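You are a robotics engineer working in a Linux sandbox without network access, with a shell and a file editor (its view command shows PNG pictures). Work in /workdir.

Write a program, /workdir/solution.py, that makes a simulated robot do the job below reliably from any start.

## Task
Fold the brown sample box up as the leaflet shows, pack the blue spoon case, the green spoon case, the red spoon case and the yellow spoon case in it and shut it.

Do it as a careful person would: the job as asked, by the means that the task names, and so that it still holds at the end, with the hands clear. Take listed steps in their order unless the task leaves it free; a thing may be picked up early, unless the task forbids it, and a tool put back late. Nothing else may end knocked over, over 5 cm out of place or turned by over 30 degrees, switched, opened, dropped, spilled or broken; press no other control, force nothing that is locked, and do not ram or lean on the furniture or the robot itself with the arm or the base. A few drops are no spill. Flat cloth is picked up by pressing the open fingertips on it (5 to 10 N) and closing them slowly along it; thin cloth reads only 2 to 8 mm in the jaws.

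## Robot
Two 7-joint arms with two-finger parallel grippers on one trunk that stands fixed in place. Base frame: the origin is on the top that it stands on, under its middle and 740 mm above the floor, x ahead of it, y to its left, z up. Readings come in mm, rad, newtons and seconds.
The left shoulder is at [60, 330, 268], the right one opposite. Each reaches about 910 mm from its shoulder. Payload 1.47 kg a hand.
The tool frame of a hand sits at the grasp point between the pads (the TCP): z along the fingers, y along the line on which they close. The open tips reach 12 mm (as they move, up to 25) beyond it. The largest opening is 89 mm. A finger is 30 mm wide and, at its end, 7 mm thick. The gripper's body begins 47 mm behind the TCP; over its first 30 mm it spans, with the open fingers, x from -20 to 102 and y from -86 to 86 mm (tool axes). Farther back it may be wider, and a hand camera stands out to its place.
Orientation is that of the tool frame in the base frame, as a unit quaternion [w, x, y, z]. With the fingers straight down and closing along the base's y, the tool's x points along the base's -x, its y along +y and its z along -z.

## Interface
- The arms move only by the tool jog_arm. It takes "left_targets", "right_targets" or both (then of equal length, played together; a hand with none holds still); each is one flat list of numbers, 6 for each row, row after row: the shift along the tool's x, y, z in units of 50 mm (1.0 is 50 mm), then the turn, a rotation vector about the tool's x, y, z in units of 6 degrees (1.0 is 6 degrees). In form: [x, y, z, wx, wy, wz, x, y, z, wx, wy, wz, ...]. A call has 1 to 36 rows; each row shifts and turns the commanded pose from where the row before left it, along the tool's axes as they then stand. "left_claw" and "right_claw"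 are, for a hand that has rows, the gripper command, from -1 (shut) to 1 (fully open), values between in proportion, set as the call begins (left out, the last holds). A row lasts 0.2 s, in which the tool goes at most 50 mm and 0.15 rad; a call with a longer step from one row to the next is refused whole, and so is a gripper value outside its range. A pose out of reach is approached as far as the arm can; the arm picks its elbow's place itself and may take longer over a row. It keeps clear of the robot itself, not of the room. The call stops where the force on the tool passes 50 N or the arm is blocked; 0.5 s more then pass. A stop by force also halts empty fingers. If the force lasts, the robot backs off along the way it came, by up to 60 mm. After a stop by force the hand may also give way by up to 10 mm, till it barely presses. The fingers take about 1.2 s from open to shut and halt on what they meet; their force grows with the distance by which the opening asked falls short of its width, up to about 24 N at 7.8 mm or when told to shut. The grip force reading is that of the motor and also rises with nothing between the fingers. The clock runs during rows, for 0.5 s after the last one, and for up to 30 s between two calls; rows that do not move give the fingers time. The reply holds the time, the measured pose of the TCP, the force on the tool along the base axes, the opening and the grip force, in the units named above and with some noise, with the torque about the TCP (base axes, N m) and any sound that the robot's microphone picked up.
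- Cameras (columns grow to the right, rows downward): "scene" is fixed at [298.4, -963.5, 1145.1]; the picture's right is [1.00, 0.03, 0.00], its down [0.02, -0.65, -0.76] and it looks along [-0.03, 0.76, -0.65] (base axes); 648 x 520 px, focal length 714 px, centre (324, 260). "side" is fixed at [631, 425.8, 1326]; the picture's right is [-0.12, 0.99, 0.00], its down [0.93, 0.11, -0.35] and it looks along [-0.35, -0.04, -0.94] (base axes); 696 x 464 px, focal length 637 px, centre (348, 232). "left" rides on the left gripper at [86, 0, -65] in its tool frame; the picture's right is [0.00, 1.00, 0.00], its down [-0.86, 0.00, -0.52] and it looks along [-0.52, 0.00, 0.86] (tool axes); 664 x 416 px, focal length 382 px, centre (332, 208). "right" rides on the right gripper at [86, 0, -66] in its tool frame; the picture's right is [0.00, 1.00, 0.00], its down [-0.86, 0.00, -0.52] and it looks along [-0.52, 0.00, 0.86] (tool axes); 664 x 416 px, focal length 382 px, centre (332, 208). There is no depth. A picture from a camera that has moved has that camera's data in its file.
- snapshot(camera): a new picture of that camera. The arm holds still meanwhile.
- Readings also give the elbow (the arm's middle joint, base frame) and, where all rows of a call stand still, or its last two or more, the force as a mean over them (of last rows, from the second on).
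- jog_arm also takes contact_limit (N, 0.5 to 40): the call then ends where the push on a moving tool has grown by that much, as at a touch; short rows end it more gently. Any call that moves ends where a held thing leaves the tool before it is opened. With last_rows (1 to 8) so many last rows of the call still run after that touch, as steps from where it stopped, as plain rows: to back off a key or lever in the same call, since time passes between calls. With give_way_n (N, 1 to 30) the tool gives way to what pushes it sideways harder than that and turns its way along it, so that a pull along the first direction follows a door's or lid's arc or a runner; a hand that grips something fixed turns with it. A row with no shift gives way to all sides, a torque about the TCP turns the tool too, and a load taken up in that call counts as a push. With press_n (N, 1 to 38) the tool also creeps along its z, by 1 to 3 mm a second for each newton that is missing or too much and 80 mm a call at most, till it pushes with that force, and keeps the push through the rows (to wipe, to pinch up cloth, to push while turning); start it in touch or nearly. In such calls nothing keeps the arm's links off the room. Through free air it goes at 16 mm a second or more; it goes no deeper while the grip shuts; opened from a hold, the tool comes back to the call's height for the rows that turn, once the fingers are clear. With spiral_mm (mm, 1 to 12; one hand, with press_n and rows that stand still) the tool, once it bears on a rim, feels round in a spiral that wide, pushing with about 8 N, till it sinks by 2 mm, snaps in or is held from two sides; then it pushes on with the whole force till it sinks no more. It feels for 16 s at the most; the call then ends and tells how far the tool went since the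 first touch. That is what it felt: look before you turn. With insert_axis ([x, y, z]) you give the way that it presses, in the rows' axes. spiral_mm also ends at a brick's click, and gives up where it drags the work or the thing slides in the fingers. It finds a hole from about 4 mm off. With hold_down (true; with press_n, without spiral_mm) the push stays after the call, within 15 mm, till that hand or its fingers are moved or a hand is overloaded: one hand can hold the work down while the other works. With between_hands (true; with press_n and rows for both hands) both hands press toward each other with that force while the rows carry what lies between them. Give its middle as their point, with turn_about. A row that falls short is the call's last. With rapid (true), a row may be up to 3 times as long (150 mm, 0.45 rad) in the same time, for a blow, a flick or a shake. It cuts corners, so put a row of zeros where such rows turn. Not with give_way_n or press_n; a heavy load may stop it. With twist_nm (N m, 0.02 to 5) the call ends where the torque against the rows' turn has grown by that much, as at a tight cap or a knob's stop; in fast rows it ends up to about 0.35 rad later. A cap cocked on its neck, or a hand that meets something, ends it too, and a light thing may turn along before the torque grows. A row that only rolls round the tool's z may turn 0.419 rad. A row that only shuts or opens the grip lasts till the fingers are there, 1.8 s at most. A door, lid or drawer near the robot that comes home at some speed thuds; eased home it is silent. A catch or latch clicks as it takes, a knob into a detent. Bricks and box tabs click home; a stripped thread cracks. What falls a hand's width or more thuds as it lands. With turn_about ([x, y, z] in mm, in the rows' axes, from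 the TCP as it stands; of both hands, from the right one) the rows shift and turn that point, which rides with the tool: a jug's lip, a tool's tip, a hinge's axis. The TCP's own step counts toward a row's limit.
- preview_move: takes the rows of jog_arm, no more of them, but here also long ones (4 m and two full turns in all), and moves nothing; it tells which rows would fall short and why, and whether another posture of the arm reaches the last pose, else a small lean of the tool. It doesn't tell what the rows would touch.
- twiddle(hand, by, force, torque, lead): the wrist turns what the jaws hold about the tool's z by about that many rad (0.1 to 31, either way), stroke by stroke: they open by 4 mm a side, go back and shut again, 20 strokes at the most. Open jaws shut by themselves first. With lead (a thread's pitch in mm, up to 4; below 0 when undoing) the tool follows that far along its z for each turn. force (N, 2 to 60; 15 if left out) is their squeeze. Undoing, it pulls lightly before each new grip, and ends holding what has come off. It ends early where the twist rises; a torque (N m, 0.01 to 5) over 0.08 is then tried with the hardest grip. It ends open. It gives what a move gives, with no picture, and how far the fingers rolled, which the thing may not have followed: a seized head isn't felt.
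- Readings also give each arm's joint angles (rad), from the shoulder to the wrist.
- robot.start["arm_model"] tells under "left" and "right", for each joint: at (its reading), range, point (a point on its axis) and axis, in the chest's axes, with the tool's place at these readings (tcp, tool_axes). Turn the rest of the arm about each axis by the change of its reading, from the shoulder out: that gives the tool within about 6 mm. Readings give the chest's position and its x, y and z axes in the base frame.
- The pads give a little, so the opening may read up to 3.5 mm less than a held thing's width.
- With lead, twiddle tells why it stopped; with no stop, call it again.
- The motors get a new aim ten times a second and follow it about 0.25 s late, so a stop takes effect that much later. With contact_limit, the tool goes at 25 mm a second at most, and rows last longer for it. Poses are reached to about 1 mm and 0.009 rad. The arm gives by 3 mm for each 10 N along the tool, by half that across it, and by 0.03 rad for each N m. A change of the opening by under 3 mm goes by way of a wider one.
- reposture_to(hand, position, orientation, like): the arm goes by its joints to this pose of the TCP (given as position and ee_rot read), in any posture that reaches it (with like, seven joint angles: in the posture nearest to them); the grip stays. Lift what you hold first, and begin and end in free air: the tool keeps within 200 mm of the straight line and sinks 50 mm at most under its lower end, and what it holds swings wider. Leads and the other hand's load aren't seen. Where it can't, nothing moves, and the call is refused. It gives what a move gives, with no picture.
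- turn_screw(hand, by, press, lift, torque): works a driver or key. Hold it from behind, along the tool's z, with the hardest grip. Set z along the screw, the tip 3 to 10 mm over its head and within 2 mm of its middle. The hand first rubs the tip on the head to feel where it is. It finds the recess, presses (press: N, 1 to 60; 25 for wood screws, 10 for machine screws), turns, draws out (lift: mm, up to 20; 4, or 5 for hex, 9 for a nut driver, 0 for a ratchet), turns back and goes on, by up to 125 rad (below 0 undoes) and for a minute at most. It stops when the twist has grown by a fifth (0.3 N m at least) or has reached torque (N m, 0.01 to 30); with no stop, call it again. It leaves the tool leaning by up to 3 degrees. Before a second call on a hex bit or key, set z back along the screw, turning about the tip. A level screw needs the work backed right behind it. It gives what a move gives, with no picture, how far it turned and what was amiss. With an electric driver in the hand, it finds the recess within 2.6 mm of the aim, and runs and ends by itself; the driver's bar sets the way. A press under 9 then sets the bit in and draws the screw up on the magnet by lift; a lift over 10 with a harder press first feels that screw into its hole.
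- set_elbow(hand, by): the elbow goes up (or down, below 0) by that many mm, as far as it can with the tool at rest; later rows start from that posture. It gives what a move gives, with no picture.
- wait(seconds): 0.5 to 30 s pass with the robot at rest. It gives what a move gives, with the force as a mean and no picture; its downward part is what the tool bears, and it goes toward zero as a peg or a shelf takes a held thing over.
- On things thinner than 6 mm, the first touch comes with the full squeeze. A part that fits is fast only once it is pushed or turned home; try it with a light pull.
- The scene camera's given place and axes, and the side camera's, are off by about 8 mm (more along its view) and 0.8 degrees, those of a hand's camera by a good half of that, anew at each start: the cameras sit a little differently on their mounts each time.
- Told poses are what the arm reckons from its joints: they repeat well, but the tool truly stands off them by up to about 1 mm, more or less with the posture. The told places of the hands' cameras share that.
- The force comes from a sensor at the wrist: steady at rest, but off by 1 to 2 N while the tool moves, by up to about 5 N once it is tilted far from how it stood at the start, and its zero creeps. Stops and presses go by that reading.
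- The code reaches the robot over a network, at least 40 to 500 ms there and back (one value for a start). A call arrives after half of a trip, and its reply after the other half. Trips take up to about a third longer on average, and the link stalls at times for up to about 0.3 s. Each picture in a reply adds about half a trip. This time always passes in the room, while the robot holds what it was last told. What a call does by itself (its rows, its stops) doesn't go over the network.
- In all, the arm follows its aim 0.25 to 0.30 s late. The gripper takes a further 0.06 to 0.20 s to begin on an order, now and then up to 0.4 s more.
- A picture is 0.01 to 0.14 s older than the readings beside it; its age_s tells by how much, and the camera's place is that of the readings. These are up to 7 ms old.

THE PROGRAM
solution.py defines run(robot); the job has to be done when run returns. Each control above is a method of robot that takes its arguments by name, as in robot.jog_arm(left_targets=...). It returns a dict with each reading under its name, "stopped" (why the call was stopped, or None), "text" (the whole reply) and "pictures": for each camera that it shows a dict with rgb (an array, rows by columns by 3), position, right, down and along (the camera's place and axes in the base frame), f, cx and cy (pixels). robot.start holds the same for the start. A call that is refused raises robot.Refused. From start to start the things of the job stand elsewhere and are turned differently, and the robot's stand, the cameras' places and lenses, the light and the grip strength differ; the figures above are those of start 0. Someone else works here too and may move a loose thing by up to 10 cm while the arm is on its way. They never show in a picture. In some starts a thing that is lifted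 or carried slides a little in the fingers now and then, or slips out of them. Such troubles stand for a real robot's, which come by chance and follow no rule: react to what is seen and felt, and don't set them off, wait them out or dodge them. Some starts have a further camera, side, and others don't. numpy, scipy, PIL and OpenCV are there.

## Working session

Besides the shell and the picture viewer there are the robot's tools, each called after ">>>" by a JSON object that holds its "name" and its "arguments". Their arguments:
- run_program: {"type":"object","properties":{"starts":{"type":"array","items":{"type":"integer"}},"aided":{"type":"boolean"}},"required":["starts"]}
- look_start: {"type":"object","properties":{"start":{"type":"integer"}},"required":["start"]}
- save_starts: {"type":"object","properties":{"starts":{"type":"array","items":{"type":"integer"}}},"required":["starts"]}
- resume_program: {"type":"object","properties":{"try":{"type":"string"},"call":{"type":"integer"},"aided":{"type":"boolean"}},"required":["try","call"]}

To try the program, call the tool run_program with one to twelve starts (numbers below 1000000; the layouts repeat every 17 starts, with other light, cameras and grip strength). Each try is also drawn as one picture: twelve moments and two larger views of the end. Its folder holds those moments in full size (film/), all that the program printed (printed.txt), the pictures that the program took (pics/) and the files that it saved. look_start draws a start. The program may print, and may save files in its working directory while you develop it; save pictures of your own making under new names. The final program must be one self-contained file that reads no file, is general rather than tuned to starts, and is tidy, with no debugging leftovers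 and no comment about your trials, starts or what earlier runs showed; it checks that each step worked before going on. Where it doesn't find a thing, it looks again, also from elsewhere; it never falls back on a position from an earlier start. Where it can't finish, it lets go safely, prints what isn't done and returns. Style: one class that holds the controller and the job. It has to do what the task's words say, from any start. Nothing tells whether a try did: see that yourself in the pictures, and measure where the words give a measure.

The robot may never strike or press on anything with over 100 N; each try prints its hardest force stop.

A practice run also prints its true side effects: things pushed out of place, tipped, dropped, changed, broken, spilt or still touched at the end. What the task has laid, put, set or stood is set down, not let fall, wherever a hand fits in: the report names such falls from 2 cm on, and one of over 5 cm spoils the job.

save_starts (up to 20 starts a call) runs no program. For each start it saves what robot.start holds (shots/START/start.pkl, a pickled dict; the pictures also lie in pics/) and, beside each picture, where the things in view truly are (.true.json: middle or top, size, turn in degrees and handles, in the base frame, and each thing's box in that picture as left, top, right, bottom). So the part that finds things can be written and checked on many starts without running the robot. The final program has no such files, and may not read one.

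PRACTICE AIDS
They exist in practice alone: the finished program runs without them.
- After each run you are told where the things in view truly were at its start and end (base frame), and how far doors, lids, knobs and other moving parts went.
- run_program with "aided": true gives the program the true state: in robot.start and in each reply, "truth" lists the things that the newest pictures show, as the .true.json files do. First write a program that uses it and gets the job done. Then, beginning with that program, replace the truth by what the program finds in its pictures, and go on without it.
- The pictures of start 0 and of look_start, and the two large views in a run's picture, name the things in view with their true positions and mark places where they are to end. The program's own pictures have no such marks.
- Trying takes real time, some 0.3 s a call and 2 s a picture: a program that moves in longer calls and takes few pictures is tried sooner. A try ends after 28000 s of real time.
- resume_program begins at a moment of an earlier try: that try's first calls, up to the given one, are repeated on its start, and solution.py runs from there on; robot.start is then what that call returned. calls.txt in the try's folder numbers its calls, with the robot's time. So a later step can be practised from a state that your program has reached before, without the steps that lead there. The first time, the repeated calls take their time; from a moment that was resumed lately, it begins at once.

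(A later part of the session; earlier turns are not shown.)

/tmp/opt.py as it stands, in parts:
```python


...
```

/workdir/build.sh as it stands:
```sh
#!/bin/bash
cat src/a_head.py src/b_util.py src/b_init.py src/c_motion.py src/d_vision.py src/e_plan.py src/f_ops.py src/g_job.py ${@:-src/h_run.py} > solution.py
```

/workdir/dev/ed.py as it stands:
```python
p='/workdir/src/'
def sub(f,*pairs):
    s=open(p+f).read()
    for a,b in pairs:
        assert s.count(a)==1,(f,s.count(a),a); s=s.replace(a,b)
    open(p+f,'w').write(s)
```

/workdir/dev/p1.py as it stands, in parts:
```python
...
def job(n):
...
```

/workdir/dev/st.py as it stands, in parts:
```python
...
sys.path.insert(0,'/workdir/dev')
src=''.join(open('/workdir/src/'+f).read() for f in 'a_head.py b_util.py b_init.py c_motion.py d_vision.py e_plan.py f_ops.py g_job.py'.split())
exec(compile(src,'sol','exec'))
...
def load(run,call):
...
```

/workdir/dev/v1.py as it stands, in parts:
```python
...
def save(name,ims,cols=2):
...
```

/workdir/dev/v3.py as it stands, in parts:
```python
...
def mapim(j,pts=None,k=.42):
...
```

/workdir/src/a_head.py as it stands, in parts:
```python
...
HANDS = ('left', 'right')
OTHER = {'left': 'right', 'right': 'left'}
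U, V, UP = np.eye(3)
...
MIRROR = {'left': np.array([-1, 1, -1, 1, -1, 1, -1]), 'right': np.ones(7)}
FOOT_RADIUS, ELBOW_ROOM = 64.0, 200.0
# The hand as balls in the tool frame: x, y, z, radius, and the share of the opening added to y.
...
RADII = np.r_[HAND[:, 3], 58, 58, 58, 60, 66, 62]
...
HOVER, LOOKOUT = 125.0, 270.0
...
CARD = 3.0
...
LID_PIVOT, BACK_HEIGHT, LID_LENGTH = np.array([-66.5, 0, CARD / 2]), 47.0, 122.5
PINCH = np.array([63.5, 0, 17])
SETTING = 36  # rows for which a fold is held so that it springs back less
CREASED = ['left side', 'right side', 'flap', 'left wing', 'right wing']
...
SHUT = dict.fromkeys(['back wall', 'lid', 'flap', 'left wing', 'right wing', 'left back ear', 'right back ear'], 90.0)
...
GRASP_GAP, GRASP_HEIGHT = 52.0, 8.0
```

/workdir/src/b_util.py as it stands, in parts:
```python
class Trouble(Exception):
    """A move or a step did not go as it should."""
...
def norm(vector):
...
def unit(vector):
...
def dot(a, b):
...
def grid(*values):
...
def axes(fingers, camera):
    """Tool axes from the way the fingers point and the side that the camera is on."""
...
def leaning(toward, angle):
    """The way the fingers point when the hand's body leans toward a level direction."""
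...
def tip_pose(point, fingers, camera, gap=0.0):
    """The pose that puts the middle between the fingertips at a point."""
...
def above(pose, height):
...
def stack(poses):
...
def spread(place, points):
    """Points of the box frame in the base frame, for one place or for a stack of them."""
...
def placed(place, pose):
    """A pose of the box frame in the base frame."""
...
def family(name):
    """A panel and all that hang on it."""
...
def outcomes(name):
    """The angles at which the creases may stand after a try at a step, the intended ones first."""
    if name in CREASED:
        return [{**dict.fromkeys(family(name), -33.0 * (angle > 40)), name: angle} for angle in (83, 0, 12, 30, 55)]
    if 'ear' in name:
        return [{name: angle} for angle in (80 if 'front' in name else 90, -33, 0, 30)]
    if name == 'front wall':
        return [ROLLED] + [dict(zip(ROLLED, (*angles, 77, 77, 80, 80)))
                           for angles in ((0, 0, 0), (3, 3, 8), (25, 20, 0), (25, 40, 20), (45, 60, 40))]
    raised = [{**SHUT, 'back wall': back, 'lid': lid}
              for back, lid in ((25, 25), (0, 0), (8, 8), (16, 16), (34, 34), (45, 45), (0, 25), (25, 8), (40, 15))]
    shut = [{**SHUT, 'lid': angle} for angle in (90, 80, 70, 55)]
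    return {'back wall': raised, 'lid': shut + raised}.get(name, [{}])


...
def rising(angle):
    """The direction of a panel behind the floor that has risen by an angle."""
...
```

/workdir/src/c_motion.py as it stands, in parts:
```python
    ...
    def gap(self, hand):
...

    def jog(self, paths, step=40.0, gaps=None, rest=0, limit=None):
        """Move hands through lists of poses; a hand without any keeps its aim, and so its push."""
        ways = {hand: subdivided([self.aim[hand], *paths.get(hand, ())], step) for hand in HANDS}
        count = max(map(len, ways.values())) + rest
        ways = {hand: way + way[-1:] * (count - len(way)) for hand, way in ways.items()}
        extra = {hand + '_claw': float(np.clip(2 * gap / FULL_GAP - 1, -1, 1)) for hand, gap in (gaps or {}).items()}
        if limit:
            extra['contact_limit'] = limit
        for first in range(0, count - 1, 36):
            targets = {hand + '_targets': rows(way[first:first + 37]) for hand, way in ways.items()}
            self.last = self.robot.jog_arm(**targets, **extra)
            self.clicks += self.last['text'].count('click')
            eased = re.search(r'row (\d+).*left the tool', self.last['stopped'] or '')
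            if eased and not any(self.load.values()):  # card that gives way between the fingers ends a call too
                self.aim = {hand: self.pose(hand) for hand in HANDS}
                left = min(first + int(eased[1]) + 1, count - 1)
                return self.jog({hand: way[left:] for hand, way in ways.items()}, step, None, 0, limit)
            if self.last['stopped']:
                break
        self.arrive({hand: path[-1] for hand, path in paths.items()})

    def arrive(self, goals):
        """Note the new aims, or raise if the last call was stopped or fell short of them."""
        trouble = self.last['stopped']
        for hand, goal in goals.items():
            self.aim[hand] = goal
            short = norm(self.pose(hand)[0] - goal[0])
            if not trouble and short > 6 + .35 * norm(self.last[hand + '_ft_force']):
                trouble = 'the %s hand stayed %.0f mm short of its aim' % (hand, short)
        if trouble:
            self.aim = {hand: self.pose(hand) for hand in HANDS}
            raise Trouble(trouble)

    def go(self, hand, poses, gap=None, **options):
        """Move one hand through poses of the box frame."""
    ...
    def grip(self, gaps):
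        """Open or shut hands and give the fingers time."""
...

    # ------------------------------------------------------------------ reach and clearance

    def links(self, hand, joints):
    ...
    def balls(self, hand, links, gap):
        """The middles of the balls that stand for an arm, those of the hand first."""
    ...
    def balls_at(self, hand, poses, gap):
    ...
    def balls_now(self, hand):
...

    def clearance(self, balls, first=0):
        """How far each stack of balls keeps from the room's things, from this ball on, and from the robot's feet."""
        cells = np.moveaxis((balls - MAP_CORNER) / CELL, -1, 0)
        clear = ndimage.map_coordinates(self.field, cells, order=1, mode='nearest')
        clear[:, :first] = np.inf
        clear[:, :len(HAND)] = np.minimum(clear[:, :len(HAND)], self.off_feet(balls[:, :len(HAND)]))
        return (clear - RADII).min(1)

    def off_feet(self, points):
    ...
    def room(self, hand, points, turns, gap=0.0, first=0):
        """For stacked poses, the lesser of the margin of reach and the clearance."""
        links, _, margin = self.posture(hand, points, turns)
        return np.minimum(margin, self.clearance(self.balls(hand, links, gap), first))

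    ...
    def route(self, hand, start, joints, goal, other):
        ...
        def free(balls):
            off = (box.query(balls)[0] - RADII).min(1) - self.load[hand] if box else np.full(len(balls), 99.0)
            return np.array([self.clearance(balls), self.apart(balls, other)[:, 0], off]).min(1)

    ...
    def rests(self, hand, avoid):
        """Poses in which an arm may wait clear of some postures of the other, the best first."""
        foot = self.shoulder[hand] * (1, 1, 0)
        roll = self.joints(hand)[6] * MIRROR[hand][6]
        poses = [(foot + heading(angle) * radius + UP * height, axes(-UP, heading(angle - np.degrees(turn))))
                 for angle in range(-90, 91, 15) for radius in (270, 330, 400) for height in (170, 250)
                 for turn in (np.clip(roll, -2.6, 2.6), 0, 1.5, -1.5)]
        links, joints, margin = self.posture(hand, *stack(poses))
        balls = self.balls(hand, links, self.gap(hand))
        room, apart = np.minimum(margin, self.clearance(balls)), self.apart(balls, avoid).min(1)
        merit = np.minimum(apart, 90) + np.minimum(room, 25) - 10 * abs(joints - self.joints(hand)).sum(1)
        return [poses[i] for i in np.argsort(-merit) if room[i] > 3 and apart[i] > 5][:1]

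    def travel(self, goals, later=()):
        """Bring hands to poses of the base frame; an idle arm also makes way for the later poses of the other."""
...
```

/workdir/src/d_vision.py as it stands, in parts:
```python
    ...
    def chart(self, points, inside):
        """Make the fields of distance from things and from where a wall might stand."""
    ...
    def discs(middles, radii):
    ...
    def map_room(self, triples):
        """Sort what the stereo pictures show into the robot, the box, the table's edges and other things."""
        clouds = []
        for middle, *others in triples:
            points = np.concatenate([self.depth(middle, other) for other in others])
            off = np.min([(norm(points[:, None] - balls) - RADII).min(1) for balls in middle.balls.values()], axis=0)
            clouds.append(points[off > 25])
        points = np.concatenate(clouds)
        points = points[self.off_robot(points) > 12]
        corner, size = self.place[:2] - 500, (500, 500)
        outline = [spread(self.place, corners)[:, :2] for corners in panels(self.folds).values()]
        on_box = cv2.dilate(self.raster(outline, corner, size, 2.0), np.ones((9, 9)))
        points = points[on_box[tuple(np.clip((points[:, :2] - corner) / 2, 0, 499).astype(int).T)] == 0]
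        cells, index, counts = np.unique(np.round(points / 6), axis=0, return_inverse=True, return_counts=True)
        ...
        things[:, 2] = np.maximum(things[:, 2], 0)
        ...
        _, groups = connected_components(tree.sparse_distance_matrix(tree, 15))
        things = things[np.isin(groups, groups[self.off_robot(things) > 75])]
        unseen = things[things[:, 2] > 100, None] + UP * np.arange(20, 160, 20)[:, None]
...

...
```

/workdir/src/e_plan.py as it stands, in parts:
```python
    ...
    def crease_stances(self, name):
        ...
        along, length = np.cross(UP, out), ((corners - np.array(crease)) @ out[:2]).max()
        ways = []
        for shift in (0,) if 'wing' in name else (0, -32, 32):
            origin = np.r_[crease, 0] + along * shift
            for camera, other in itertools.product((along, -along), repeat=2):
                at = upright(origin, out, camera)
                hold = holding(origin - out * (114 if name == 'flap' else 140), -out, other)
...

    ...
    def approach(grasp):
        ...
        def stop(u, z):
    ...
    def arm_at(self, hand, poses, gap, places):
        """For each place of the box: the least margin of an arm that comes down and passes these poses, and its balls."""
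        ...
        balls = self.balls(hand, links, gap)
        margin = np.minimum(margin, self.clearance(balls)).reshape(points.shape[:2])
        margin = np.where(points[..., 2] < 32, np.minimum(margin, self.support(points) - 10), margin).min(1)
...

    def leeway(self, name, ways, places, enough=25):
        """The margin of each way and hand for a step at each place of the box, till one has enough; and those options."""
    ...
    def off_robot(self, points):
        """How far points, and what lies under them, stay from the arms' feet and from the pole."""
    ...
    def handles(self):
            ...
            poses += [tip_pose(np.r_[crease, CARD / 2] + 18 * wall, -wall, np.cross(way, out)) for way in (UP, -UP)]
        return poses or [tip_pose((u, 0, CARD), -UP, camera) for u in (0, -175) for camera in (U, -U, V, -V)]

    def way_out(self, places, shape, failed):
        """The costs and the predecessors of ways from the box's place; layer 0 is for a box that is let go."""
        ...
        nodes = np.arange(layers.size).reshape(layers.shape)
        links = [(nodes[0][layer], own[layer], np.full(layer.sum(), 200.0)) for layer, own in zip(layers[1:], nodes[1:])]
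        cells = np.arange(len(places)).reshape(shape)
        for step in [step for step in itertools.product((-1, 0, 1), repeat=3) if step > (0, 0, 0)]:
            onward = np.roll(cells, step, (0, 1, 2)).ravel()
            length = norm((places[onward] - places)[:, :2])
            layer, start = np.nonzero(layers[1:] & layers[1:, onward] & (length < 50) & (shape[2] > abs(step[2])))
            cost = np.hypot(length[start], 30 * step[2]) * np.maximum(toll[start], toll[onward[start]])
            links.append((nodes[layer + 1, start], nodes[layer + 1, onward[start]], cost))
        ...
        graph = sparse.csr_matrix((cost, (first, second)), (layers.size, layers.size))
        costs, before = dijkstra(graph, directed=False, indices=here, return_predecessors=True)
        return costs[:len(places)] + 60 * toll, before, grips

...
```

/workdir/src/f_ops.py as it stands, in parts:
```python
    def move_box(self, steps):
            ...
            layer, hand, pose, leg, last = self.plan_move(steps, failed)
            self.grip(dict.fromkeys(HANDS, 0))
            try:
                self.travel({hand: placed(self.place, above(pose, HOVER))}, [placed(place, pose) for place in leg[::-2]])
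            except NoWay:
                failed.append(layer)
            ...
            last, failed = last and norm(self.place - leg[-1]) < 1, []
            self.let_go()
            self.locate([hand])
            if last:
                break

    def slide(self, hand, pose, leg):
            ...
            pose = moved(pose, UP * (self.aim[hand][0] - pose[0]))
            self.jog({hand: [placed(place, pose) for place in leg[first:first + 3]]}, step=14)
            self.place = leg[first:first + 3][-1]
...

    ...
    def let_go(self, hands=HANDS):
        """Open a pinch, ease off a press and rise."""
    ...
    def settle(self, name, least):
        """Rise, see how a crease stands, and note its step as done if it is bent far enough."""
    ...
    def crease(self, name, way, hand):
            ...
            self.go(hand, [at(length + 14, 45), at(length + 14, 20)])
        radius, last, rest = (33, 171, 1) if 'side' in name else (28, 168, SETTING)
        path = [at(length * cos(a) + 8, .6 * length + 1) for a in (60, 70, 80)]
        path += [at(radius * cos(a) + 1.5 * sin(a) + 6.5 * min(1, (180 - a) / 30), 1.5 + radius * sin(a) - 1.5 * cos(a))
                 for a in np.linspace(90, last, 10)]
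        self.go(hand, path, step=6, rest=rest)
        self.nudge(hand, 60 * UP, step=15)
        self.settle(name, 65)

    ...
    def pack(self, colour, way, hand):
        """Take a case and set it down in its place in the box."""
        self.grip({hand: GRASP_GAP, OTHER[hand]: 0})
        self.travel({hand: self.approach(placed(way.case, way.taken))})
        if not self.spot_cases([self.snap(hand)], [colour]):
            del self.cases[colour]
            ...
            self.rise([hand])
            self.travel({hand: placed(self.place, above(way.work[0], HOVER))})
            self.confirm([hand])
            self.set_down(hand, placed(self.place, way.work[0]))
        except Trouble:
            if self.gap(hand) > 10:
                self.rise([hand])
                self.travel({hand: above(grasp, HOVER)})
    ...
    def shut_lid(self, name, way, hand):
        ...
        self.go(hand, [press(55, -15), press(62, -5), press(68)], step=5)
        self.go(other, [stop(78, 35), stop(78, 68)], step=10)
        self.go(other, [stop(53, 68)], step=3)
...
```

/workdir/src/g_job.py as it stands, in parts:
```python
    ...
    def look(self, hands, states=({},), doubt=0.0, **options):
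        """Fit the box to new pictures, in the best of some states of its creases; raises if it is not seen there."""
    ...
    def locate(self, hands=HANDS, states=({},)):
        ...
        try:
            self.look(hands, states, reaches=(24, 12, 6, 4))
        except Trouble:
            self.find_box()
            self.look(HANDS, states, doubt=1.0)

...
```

```bash
cd /workdir; cp -r src /tmp/src_059; cat > /tmp/e1.py <<'EOF'
exec(open('/workdir/dev/ed.py').read())
sub('a_head.py',
 ("FOOT_RADIUS, ELBOW_ROOM = 64.0, 200.0","FOOT_RADIUS, SHOULDER_RADIUS, ELBOW_ROOM = 64.0, 140.0, 200.0"),
 ("PINCH = np.array([63.5, 0, 17])","PINCH = np.array([63.5, 0, 26])"))
sub('b_util.py',
 ("""        return [{**dict.fromkeys(family(name), -33.0 * (angle > 40)), name: angle} for angle in (83, 0, 12, 30, 55)]""",
  """        return [{**dict.fromkeys(family(name), -33.0 * (angle > 40)), name: angle}
                for angle in (70 if name == 'flap' else 83, 0, 12, 30, 50)]"""),
 ("""    raised = [{**SHUT, 'back wall': back, 'lid': lid}
              for back, lid in ((25, 25), (0, 0), (8, 8), (16, 16), (34, 34), (45, 45), (0, 25), (25, 8), (40, 15))]
    shut = [{**SHUT, 'lid': angle} for angle in (90, 80, 70, 55)]
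""","""    raised = [{'back wall': back, 'lid': lid} for back in (40, 0, 12, 26, 55, 70) for lid in (0, 15, 30, 45, 60)]
    shut = [{**SHUT, 'lid': angle} for angle in (90, 80, 70, 55)]
"""))
sub('c_motion.py',
 ("""        trouble = self.last['stopped']
        for hand, goal in goals.items():
            self.aim[hand] = goal
            short = norm(self.pose(hand)[0] - goal[0])
            if not trouble and short > 6 + .35 * norm(self.last[hand + '_ft_force']):
                trouble = 'the %s hand stayed %.0f mm short of its aim' % (hand, short)
        if trouble:
            self.aim = {hand: self.pose(hand) for hand in HANDS}
            raise Trouble(trouble)
""","""        if self.last['stopped']:
            self.aim = {hand: self.pose(hand) for hand in HANDS}
            raise Trouble(self.last['stopped'])
        self.aim.update(goals)
        for hand, goal in goals.items():
            short = norm(self.pose(hand)[0] - goal[0])
            if short > 6 + .7 * norm(self.last[hand + '_ft_force']):
                self.jog({hand: [self.pose(hand)]}, check=False)
                raise Trouble('the %s hand stayed %.0f mm short of its aim' % (hand, short))
"""),
 ("def jog(self, paths, step=40.0, gaps=None, rest=0, limit=None):","def jog(self, paths, step=40.0, gaps=None, rest=0, limit=None, check=True):"),
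 ("""        self.arrive({hand: path[-1] for hand, path in paths.items()})
""","""        self.arrive({hand: path[-1] for hand, path in paths.items()}, check)
"""),
 ("def arrive(self, goals):","def arrive(self, goals, check=True):"),
 ("if short > 6 + .7","if check and short > 6 + .7"),
 ("""    # ------------------------------------------------------------------ reach and clearance
""","""    def overlook(self, hands=HANDS):
        \"\"\"Rise as high as there is room, for a wider view.\"\"\"
        for hand in hands:
            poses = [above(self.aim[hand], height) for height in np.linspace(HOVER, LOOKOUT, 7)[1:]]
            apart = self.apart(self.balls_at(hand, poses, self.gap(hand)), self.balls_now(OTHER[hand]))[:, 0]
            free = np.minimum(self.room(hand, *stack(poses), self.gap(hand)), apart - 15) > 0
            if free[0]:
                self.jog({hand: [poses[np.argmin(np.r_[free, False]) - 1]]})

    # ------------------------------------------------------------------ reach and clearance
"""),
 ("""    def clearance(self, balls, first=0):
        \"\"\"How far each stack of balls keeps from the room's things, from this ball on, and from the robot's feet.\"\"\"
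""","""    def clearance(self, hand, balls, first=0):
        \"\"\"How far each stack of balls keeps from the room's things, from this ball on, and from the robot.\"\"\"
"""),
 ("""        return (clear - RADII).min(1)
""","""        off = balls - self.shoulder[OTHER[hand]]
        off -= UP * np.clip(off[..., 2:], 0, 110)
        return (np.minimum(clear, norm(off) - SHOULDER_RADIUS) - RADII).min(1)
"""),
 ("self.clearance(self.balls(hand, links, gap), first))","self.clearance(hand, self.balls(hand, links, gap), first))"),
 ("np.array([self.clearance(balls), self.apart","np.array([self.clearance(hand, balls), self.apart"),
 ("np.minimum(margin, self.clearance(balls)), self.apart(balls, avoid)","np.minimum(margin, self.clearance(hand, balls)), self.apart(balls, avoid)"),
 )
sub('d_vision.py',
 ("groups[self.off_robot(things) > 75])]","groups[self.off_robot(things) > np.where(things[:, 2] > 30, 75, 130)])]"),
 ("""            except Trouble:
                self.aim = {name: self.pose(name) for name in HANDS}
""","""            except Trouble:
"""))
sub('e_plan.py',
 ("np.minimum(margin, self.clearance(balls)).reshape","np.minimum(margin, self.clearance(hand, balls)).reshape"),
 ("""        ways = []
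        for camera, other in itertools.product((V, -V), repeat=2):
            pinch = [tip_pose(LID_PIVOT + 169.5 * rising(angle) + 14 * rising(87 + .8 * angle),
                              leaning(U, .8 * angle - 3), camera) for angle in range(0, 46, 5)]
""","""        ways, flap = [], np.clip(self.folds.get('flap', 70), 60, 90)
        for camera, other in itertools.product((V, -V), repeat=2):
            pinch = [tip_pose(LID_PIVOT + 169.5 * rising(angle) + 14 * rising(flap + angle),
                              leaning(U, flap + angle - 90), camera) for angle in range(0, 46, 5)]
"""),
 ("""        links = [(nodes[0][layer], own[layer], np.full(layer.sum(), 200.0)) for layer, own in zip(layers[1:], nodes[1:])]
        cells = np.arange(len(places)).reshape(shape)
        for step in [step for step in itertools.product((-1, 0, 1), repeat=3) if step > (0, 0, 0)]:
            onward = np.roll(cells, step, (0, 1, 2)).ravel()
            length = norm((places[onward] - places)[:, :2])
            layer, start = np.nonzero(layers[1:] & layers[1:, onward] & (length < 50) & (shape[2] > abs(step[2])))
""","""        links = [(*pair, np.full(layer.sum(), 200.0)) for layer, own in zip(layers[1:], nodes[1:])
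                 for pair in itertools.permutations((nodes[0][layer], own[layer]))]
        cells = np.arange(len(places)).reshape(shape)
        outward = np.array([unit((spread(places, pose[0][None])[:, 0] - self.shoulder[hand])[:, :2])
                            for hand, pose in grips])
        for step in set(itertools.product((-1, 0, 1), repeat=3)) - {(0, 0, 0)}:
            onward = np.roll(cells, step, (0, 1, 2)).ravel()
            shift = (places[onward] - places)[:, :2]
            length = norm(shift)
            smooth = bool(self.done) | (dot(outward, unit(shift)) < .4)  # a press that pushes outward digs in
            layer, start = np.nonzero(layers[1:] & layers[1:, onward] & smooth & (length < 50) & (shape[2] > abs(step[2])))
"""),
 ("dijkstra(graph, directed=False, indices=here","dijkstra(graph, indices=here"))
sub('f_ops.py',
 ("[placed(place, pose) for place in leg[::-2]])","[placed(place, above(pose, z)) for place in leg[::-2] for z in (0, HOVER)])"),
 ("""leg[first:first + 3]]}, step=14)""","""leg[first:first + 3]]}, step=14,
                     limit=None if self.done else 22)"""),
 ("""        self.let_go()
        self.look(HANDS, outcomes(name))
""","""        self.let_go()
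        if name in ('back wall', 'lid'):
            self.overlook()
        self.look(HANDS, outcomes(name))
"""),
 ("""        radius, last, rest = (33, 171, 1) if 'side' in name else (28, 168, SETTING)
""","""        radius, last = (33, 171) if 'side' in name else (28, 168 if 'wing' in name else 135)
"""),
 ("self.go(hand, path, step=6, rest=rest)","self.go(hand, path, step=6, rest=1)"),
 ("self.settle(name, 65)","self.settle(name, 55 if name == 'flap' else 65)"),
 ("""        self.grip({hand: GRASP_GAP, OTHER[hand]: 0})
        self.travel({hand: self.approach(placed(way.case, way.taken))})
""","""        self.grip(dict.fromkeys(HANDS, 0))
        self.travel({hand: self.approach(placed(way.case, way.taken))}, [placed(way.case, way.taken)])
        self.grip({hand: GRASP_GAP})
"""),
 ("self.travel({hand: placed(self.place, above(way.work[0], HOVER))})","self.travel({hand: placed(self.place, above(way.work[0], HOVER))}, [placed(self.place, way.work[0])])"),
 ("[stop(78, 35), stop(78, 68)]","[stop(84, 35), stop(84, 68)]"))
sub('g_job.py',
 ("""        try:
            self.look(hands, states, reaches=(24, 12, 6, 4))
""","""        try:
            self.overlook(hands)
            self.look(hands, states, reaches=(24, 12, 6, 4))
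"""))
EOF
python /tmp/e1.py; cat > /tmp/t.py <<'EOF'
exec(open('/workdir/dev/st.py').read())
j=load('059_start0',290); j.inside=np.r_[j.inside,j.discs([[0,0,0]],2000)]; j.chart(np.array([[2000.,0,0]]),np.zeros((0,3)))
for h,s,L in (('right',1,[(100,-32,45),(125,167,45),(150,177,45),(175,199,45),(200,216,45),(225,261,45),(250,350,45),(100,150,125),(125,154,125),(150,165,125),(175,184,125),(200,214,125),(225,255,125),(250,264,125)]),('left',-1,[(125,162,45),(150,172,45),(175,191,45),(200,225,45),(225,279,45),(100,149,125),(125,162,125),(150,170,125),(175,185,125),(200,220,125),(225,227,125)])):
    P=[(np.array([x,s*y,z],float),axes(-UP,-U)) for x,y,z in L]
    print(j.clearance(h,j.balls_at(h,P,0)))
EOF
python /tmp/t.py; cat dev/p1.py | head -60
```

```text
[-15.  -12.6 -10.5 -13.8  -7.5  -9.2 -20.4  -3.6  -0.4  -0.1  -7.1 -27.5 -45.9 -34.1]
[ -7.9  -6.2  -7.7 -13.1 -15.4  -2.7  -7.9  -4.5  -8.  -32.4 -26.8]
from v3 import *
def job(n):
    j=Job.__new__(Job); j.__dict__.update(pickle.load(open(f'sv/job{n}.pkl','rb'))); j.done=set(); j.slots={}; j.goal=None; j.barred=[]
    j.cases={c:np.r_[j.T[c+' spoon case']['centre'][:2],j.T[c+' spoon case']['yaw']] for c in HUES}
    return j
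def finish(j,name,way):
    j.done.add(name)
    if 'side' in name: j.folds[name]=82; j.folds[name[:-4]+'front ear']=j.folds[name[:-4]+'back ear']=-33
    elif name=='front wall': j.folds.update(ROLLED)
    elif name in HUES: j.slots[name]=way.slot
    elif name=='back wall': j.folds.update({'back wall':25,'lid':24})
    else: j.folds[name]=83
if __name__=='__main__':
  ims=[]
  for n in map(int,sys.argv[1:]):
    j=job(n); log=[]; t0=time.time(); im=mapim(j).copy(); k=.42
    def px(p): return np.int32(np.c_[(900-p[:,1])*k,(770-p[:,0])*k])
    try:
      for it in range(40):
        steps=j.steps()
        if not steps: break
        if not j.done: steps=j.opening(steps)
        name,st,act=steps[0]; M,O=j.leeway(name,st(name),j.place[None],99); m=M.max(0); o=[O[M[:,0].argmax()]] if O else []
        if m[0]>0 and j.goal is None: finish(j,name,o[0][0]); log.append('%s%s%.0f'%(''.join(w[0] for w in name.split()).upper(),o[0][1][0],m[0]))
        else:
            _,hand,pose,leg,last=j.plan_move(steps); j.goal=1; j.place=leg[-1]; log.append('>%s%d(%.0f,%.0f,%.0f)'%(hand[0],len(leg),*leg[-1][:2],wrap(leg[-1][2])))
            cv2.polylines(im,[px(leg)],False,(0,0,0),2)
            if last:
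                j.goal=None
                for c in panels(j.folds).values(): cv2.polylines(im,[px(spread(j.place,c[:len(c)//2]))],True,[(255,0,0),(0,150,0),(0,0,255),(0,0,0)][len(j.done)//4])
    except Trouble as e: log.append(str(e))
    print(n,' '.join(log),'%.0fs'%(time.time()-t0)); cv2.putText(im,str(n),(5,25),0,1,(0,0,0),2); ims.append(im)
  for i in range(0,len(ims),6): save(f'v/plan{i//6}.png',ims[i:i+6])
```

```bash
cd /workdir; ./build.sh; nproc; cd dev; head -20 v3.py | cut -c1-160; cd ..; (for g in "0 1 2" "3 4 5" "6 7 8" "9 10 11" "12 13 14" "15 16"; do (OMP_NUM_THREADS=1 timeout 550 python dev/p1.py $g 2>&1 | tail -5 | cut -c1-600) & done; wait)
```

```text
2
from v1 import *
def mapim(j,pts=None,k=.42):
    im=np.full((int(1300*k),int(2000*k),3),255,np.uint8)
    def px(p): return np.int32(np.c_[(1000-p[:,1])*k,(900-p[:,0])*k])
    g=MAP_CORNER[:2]+CELL*grid(*map(range,MAP_SHAPE[:2])).reshape(-1,2)
    for x,y in px(g[(j.field[:,:,44].ravel()<=0)&(np.arange(len(g))%3==0)]): cv2.circle(im,(x,y),0,(0,0,0),-1)
    for x,y in px(g[(j.support(g)<0)]): cv2.circle(im,(x+2,y+2),0,(0,160,255),-1)
    if pts is not None:
        for x,y in px(pts): cv2.circle(im,(x,y),0,(190,190,190),-1)
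    t=j.things[np.argsort(j.things[:,2])]
    for (x,y),z in zip(px(t),t[:,2]): cv2.circle(im,(x,y),1,(0,170,0) if z<20 else (0,0,255) if z<60 else (255,140,0) if z<150 else (255,0,0),-1)
    for c in panels(j.folds).values(): cv2.polylines(im,[px(spread(j.place,c[:len(c)//2]))],True,(140,90,30))
    for sh in j.shoulder.values(): cv2.circle(im,tuple(px(sh[None])[0]),int(66*k),(0,0,0))
    for n in ('box leaflet','steel tray','laundry basket'):
        if n in j.T:
            t=j.T[n]; s=np.array(t['size'])/2; c=spread((*t['centre'][:2],t['yaw']),np.array([(a*s[0],b*s[1],0) for a,b in ((1,1),(1,-1),(-1,-1),(-1,1))])); cv2
    return im[int(130*k):int(1230*k),int(100*k):int(1900*k)]
if __name__=='__main__':
  ims=[]
  for n in map(int,sys.argv[1:]):
    j=job(n); log=[]; t0=time.time(); im=mapim(j).copy(); k=.42
  File "/workdir/dev/p1.py", line 3, in job
    j=Job.__new__(Job); j.__dict__.update(pickle.load(open(f'sv/job{n}.pkl','rb'))); j.done=set(); j.slots={}; j.goal=None; j.barred=[]
                                                      ~~~~^^^^^^^^^^^^^^^^^^^^^^^
FileNotFoundError: [Errno 2] No such file or directory: 'sv/job12.pkl'
    j=job(n); log=[]; t0=time.time(); im=mapim(j).copy(); k=.42
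  File "/workdir/dev/p1.py", line 3, in job
    j=Job.__new__(Job); j.__dict__.update(pickle.load(open(f'sv/job{n}.pkl','rb'))); j.done=set(); j.slots={}; j.goal=None; j.barred=[]
                                                      ~~~~^^^^^^^^^^^^^^^^^^^^^^^
FileNotFoundError: [Errno 2] No such file or directory: 'sv/job15.pkl'
0 >r4(295,56,12) LSr15 RSl18 LFEr13 LBEr13 RFEl40 >r11(320,-94,-88) RBEl18 FWr17 LWl17 >r19(295,106,92) RWr27 Fr30 Bl40 Gl40 Rl40 Yl40 there is no place for the box where the back wall can be reached 31s
1 there is no place for the flat box where a crease can be reached 2s
2 >l10(127,-171,-115) RSl18 >l5(202,-121,-85) >r14(327,-271,45) LSr28 LFEr30 LBEr25 RFEl40 >r9(327,-221,-25) RBEl30 FWr21 >r18(227,-171,145) LWl17 RWr20 Fr11 Br40 Gr40 >r4(227,-96,135) Rr26 Yr16 there is no place for the box where the back wall can be reached 55s
9 >l3(57,-118,-179) Fl28 >l11(207,82,91) LSl16 >r3(257,57,81) RSr10 >r5(207,-43,71) LFEl11 LBEr13 RFEl10 >l22(257,57,-89) RBEl22 FWr27 >r21(232,82,81) LWl27 >r4(232,132,101) RWr20 Br40 Gr40 Rr40 Yr34 there is no place for the box where the back wall can be reached 57s
10 >r9(289,-197,22) LSr19 RSl40 LFEr20 >r12(314,-122,-88) LBEl17 RFEr24 RBEl24 FWr21 LWl20 >r19(314,103,92) RWr9 Fr24 Br24 Gl24 Rr24 Yl24 there is no place for the box where the back wall can be reached 31s
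11 LSr22 >r9(297,9,84) RSl24 LFEl40 LBEr40 RFEl32 RBEr33 FWl19 >l10(147,-66,174) LWl33 RWr34 >l9(297,-16,94) Fr37 Bl40 Gl40 Rl40 Yl40 there is no place for the box where the back wall can be reached 24s
3 >r6(265,-166,28) >l4(240,-216,28) LSr19 RSl21 LFEr22 >r14(315,-141,-92) LBEl18 RFEr23 RBEl18 FWr23 LWl6 >r4(290,-166,-72) RWr21 Fl31 Br40 Gl40 Rl40 >l4(290,-141,-102) Yl30 there is no place for the box where the back wall can be reached 38s
4 >r11(253,-173,19) LSr7 RSl37 LFEr6 >r9(278,-23,79) LBEr12 RFEl12 RBEr12 FWl12 >l10(153,-73,169) >r2(128,-73,179) LWl25 RWr26 >r2(153,-73,169) >l10(278,27,99) Fr12 Bl12 Gl12 Rl12 Yl12 there is no place for the box where the back wall can be reached 51s
5 >r8(290,-213,28) LSr26 RSl38 LFEr28 >r13(315,-163,-92) LBEl18 RFEr23 RBEr10 FWr19 LWl6 >r3(290,-163,-72) RWr20 Fl29 Bl40 Gl40 Rl40 >l4(290,-138,-102) Yl33 there is no place for the box where the back wall can be reached 23s
6 >l9(314,-1,-7) LSr16 RSl16 LFEr16 LBEr14 RFEl16 RBEl16 >r10(314,-151,-87) FWr16 LWl16 >l4(264,-226,-77) RWr21 Fl40 Bl40 Gl40 Rl40 Yl13 there is no place for the box where the back wall can be reached 28s
7 >r8(279,-166,7) LSr27 RSl29 LFEr26 >r12(279,-166,-103) LBEl36 RFEr18 RBEr18 >r3(304,-216,-83) FWr23 LWr16 >l2(279,-216,-73) RWr23 Fl40 Bl40 Gr40 Rl40 Yl40 there is no place for the box where the back wall can be reached 36s
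8 >r2(39,-137,-176) Fl18 >l11(89,113,104) LSr7 >l8(39,-12,34) >l11(-36,-37,-66) >r4(39,-62,-76) RSl16 >r9(114,13,4) >l8(214,113,74) LFEl9 >l10(289,188,4) LBEr33 RFEl17 >l16(139,-12,14) >r11(214,13,-76) RBEl16 >r7(139,-87,-26) FWl22 >r13(214,88,84) LWl18 >r22(239,-87,-76) RWl9 Br40 Gr40 Rr38 Yr31 there is no place for the box where the back wall can be reached 64s
```

```bash
cd /workdir; cat > /tmp/t.py <<'EOF'
exec(open('/workdir/dev/st.py').read())
j=load('059_start0',477); print(j.place,j.folds)
places=grid(np.arange(100,400,25),np.arange(-250,251,25),np.arange(0,360,10)).reshape(-1,3)
for fl in (68,83):
  j.folds['flap']=fl
  for name,st in (('back wall',j.back_stances),('lid',j.lid_stances)):
    M,O=j.leeway(name,st(name),places); m=M.max(0); print(fl,name,(m>0).sum(),(m>8).sum(),(m>20).sum(),places[m.argmax()])
    for way,hand in O[:8]:
        a=j.arm_at(hand,way.work,way.gaps[0],places)[0]; b=j.arm_at(OTHER[hand],way.hold,way.gaps[1],places)[0]
        print('  ',hand,(a>0).sum(),(b>0).sum(),((a>0)&(b>0)).sum())
EOF
python /tmp/t.py
```

```text
[313.3 110.6  89.5] {'left side': 90.0, 'left front ear': 90.0, 'left back ear': 90, 'right side': 90.0, 'right front ear': 90.0, 'right back ear': 90, 'front wall': 90.0, 'wall top': 90.0, 'inner wall': 90.0, 'left wing': np.float64(100.35438687405352), 'right wing': np.float64(97.0647110159668), 'flap': np.float64(95.78336981887828)}
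68 back wall 275 178 58 [250.  50. 110.]
   left 879 5776 304
   right 357 5946 184
   left 879 5663 296
   right 357 6048 161
   left 437 5776 163
   right 737 5946 290
   left 437 5663 189
   right 737 6048 298
68 lid 111 72 9 [ 300. -250.   90.]
   left 1428 4350 137
   right 1061 4520 128
   left 1311 4350 73
   right 1147 4520 146
83 back wall 0 0 0 [ 150. -100.  230.]
   left 780 5776 324
   right 376 5946 198
   left 780 5663 279
   right 376 6048 210
   left 409 5776 201
   right 681 5946 264
   left 409 5663 201
   right 681 6048 318
83 lid 115 74 9 [ 300. -250.   90.]
   left 1428 4350 137
   right 1061 4520 128
   left 1311 4350 73
   right 1147 4520 146
```

```bash
cd /workdir; cat > /tmp/e1.py <<'EOF'
exec(open('/workdir/dev/ed.py').read())
sub('e_plan.py',
 ("np.clip(self.folds.get('flap', 70), 60, 90)","np.clip(self.folds.get('flap', 70), 60, 80)"),
 ("""14 * rising(flap + angle),
                              leaning(U, flap + angle - 90), camera)""","""14 * rising(flap + .9 * angle),
                              leaning(U, flap + .9 * angle - 90), camera)"""))
EOF
python /tmp/e1.py; ./build.sh; sed -i "s/    else: j.folds\[name\]=83/    else: j.folds[name]=70 if name=='flap' else 83/; s/{'back wall':25,'lid':24}/{'back wall':40,'lid':2}/" dev/p1.py; ls sv; cat > /tmp/t.py <<'EOF'
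import sys; sys.path.insert(0,'/workdir/dev')
from p1 import *
j=job(1); print(j.place)
im=mapim(j).copy(); k=.42
def px(p): return np.int32(np.c_[(900-p[:,1])*k,(770-p[:,0])*k])
x,y,angle=j.place
places=grid(np.arange(x%25-50,600,25),np.arange(y%25-675,675,25),angle+np.zeros(1)); shape,places=places.shape[:3],places.reshape(-1,3)
costs,before,grips=j.way_out(places,shape,[])
for p in px(places[np.isfinite(costs)]): cv2.circle(im,tuple(p),1,(0,0,0),-1)
for name,col in zip(CREASED,[(255,0,0),(0,160,0),(0,0,255),(255,0,255),(0,200,200)]):
    m=j.leeway(name,j.crease_stances(name),places)[0].max(0); print(name,(m>0).sum())
    for p in px(places[m>0]): cv2.circle(im,tuple(p),4,col,1)
save('v/m.png',[im])
EOF
python /tmp/t.py
```

```text
0.pkl
1.pkl
10.pkl
11.pkl
2.pkl
3.pkl
4.pkl
5.pkl
6.pkl
7.pkl
8.pkl
9.pkl
job0.pkl
job1.pkl
job10.pkl
job11.pkl
job2.pkl
job3.pkl
job4.pkl
job5.pkl
job6.pkl
job7.pkl
job8.pkl
job9.pkl
[199.2 258.6   9.6]
left side 106
right side 88
flap 0
left wing 1
right wing 0
```

View /workdir/v/m.png

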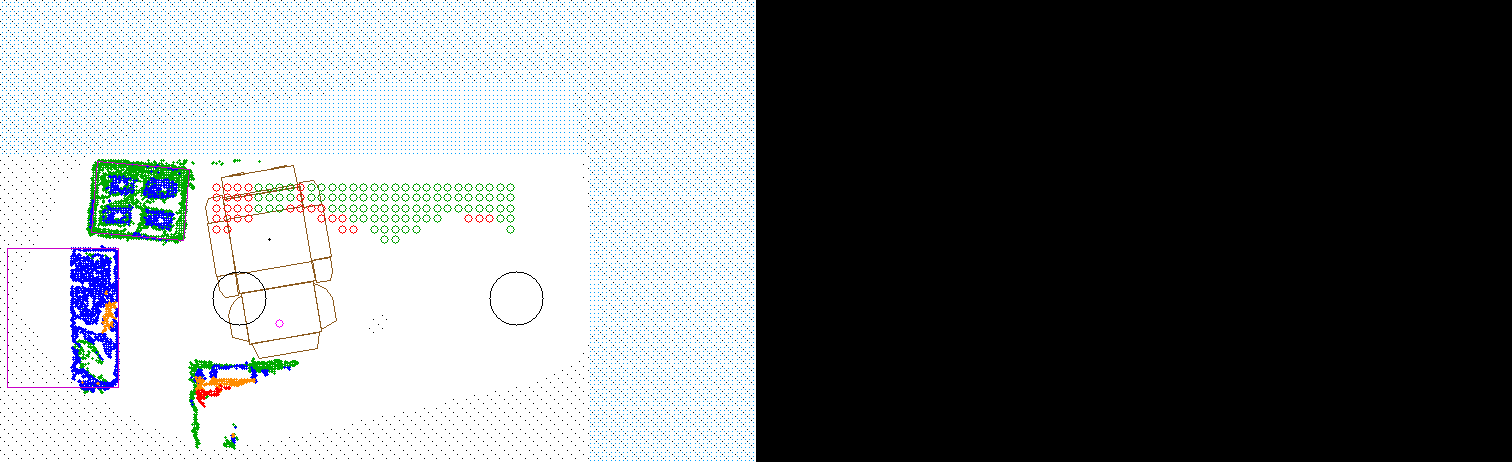

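```bash
cd /workdir; cat > /tmp/e1.py <<'EOF'
exec(open('/workdir/dev/ed.py').read())
sub('e_plan.py',
 ("""        return poses or [tip_pose((u, 0, CARD), -UP, camera) for u in (0, -175) for camera in (U, -U, V, -V)]""",
  """        return poses or [tip_pose((u, v, CARD), -UP, camera) for u, v in ((0, 0), (-175, 0), (35, 65), (35, -65))
                         for camera in (U, -U, V, -V)]"""),
 ("""            smooth = bool(self.done) | (dot(outward, unit(shift)) < .4)  # a press that pushes outward digs in
            layer, start = np.nonzero(layers[1:] & layers[1:, onward] & smooth & (length < 50) & (shape[2] > abs(step[2])))
            cost = np.hypot(length[start], 30 * step[2]) * np.maximum(toll[start], toll[onward[start]])
""","""            layer, start = np.nonzero(layers[1:] & layers[1:, onward] & (length < 50) & (shape[2] > abs(step[2])))
            cost = np.hypot(length[start], 30 * step[2]) * np.maximum(toll[start], toll[onward[start]])
            if not self.done:  # a pressing hand digs in when it pushes away from its own foot
                cost *= 1 + 25 * np.maximum(dot(outward[layer, start], unit(shift[start])) - .3, 0)
"""))
EOF
python /tmp/e1.py; ./build.sh; (for g in "1 0 2 3 4 5" "6 7 8 9 10 11"; do (OMP_NUM_THREADS=1 timeout 550 python dev/p1.py $g 2>&1 | tail -6 | cut -c1-600) & done; wait)
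```

```text
1 >r10(324,34,10) LSr16 RSl18 LFEr18 LBEr18 RFEl18 RBEl18 >r15(299,-216,-90) FWr24 LWr24 >l25(299,159,90) RWr24 Fr34 Bl40 Gl40 Rl40 Yl21 BWr36 Lr28 9s
0 >r4(295,56,12) LSr15 RSl18 LFEr13 LBEr13 RFEl40 >r11(320,-94,-88) RBEl18 FWr17 LWl17 >r19(295,106,92) RWr27 Fr30 Bl40 Gl40 Rl40 Yl40 BWr37 >r5(295,6,92) Lr25 14s
2 >l10(127,-171,-115) RSl18 >l5(202,-121,-85) >r14(327,-271,45) LSr28 LFEr30 LBEr25 RFEl40 >r9(327,-221,-25) RBEl30 FWr21 >r18(227,-171,145) LWl17 RWr20 Fr11 Br40 Gr40 >r8(327,-246,75) Rr34 Yr3 BWr40 Lr24 23s
3 >r8(240,-216,28) LSr19 RSl21 LFEr22 >r14(315,-141,-92) LBEl18 RFEr23 RBEl18 FWr23 LWl6 >r4(290,-166,-72) RWr21 Fl31 Br40 Gl40 Rl40 >r3(315,-141,-92) Yl23 BWl18 Ll13 13s
4 >r12(228,-198,19) LSr8 RSl21 LFEr10 >r10(278,-23,79) LBEr12 RFEl12 RBEr12 FWl12 >l10(153,-73,169) >r2(128,-73,179) LWl25 RWr26 >r2(153,-73,169) >l10(278,27,99) Fr12 Bl12 Gl12 Rl12 Yl12 BWr12 Lr12 22s
5 >r9(265,-238,28) LSr24 RSl34 LFEr33 >l13(315,-163,-92) LBEl18 RFEr23 RBEr10 FWr19 LWl6 >r3(290,-163,-72) RWr20 Fl29 Bl40 Gl40 Rl40 >r18(315,-13,98) Yl23 BWr23 Lr23 14s
6 >r3(239,-76,-7) >l4(314,-1,-7) LSr16 RSl16 LFEr16 LBEr14 RFEl16 RBEl16 >r10(314,-151,-87) FWr16 LWl16 >l4(264,-226,-77) RWr21 Fl40 Bl40 Gl40 Rl40 Yl13 >l3(314,-251,-87) >r4(314,-326,-97) BWl16 Ll16 16s
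7 >r8(279,-166,7) LSr27 RSl29 LFEr26 >r12(279,-166,-103) LBEl36 RFEr18 RBEr18 >r3(304,-216,-83) FWr23 LWr16 >l2(279,-216,-73) RWr23 Fl40 Bl40 Gr40 Rl40 Yl40 >l2(304,-241,-83) >r6(304,-366,-103) BWl22 Ll34 20s
8 >r2(39,-137,-176) Fl18 >r9(189,-87,114) LSr4 >r18(-36,-112,-126) >r5(39,-137,-86) RSl14 >r10(114,13,4) >l8(214,113,74) LFEl9 >l10(289,188,4) LBEr33 RFEl17 >l17(139,-12,14) >r11(214,13,-76) RBEl16 >r7(139,-87,-26) FWl22 >r12(214,88,84) LWl18 >r21(239,-87,-76) RWl9 Br40 Gr40 Rr38 Yr31 >r5(164,-12,-116) BWl26 >r23(264,163,14) Ll5 47s
9 >l3(57,-118,-179) Fl28 >l10(207,57,101) LSr17 >r4(257,57,81) RSr10 >r2(232,57,81) LFEl15 LBEr16 >r23(232,107,-89) RFEl17 RBEl26 FWr13 >r23(232,82,81) LWl27 >r4(232,132,101) RWr20 Br40 Gr40 Rr40 Yr34 >r7(182,7,111) BWr28 >r4(257,7,91) Lr2 29s
10 >r10(264,-222,22) LSr25 RSl33 LFEr25 >r12(314,-122,-88) LBEl17 RFEr24 RBEl24 FWr21 LWl20 >r19(314,103,92) RWr9 Fr24 Br24 Gl24 Rr24 Yl24 BWr24 Lr14 11s
11 LSr22 >r9(297,9,84) RSl24 LFEl40 LBEr40 RFEl32 RBEr33 FWl19 >l10(147,-66,174) LWl33 RWr34 >l9(297,-16,94) Fr37 Bl40 Gl40 Rl40 Yl40 BWr31 Lr29 14s
```

```bash
cd /workdir; python mk.py
```

```text
(no output)
```

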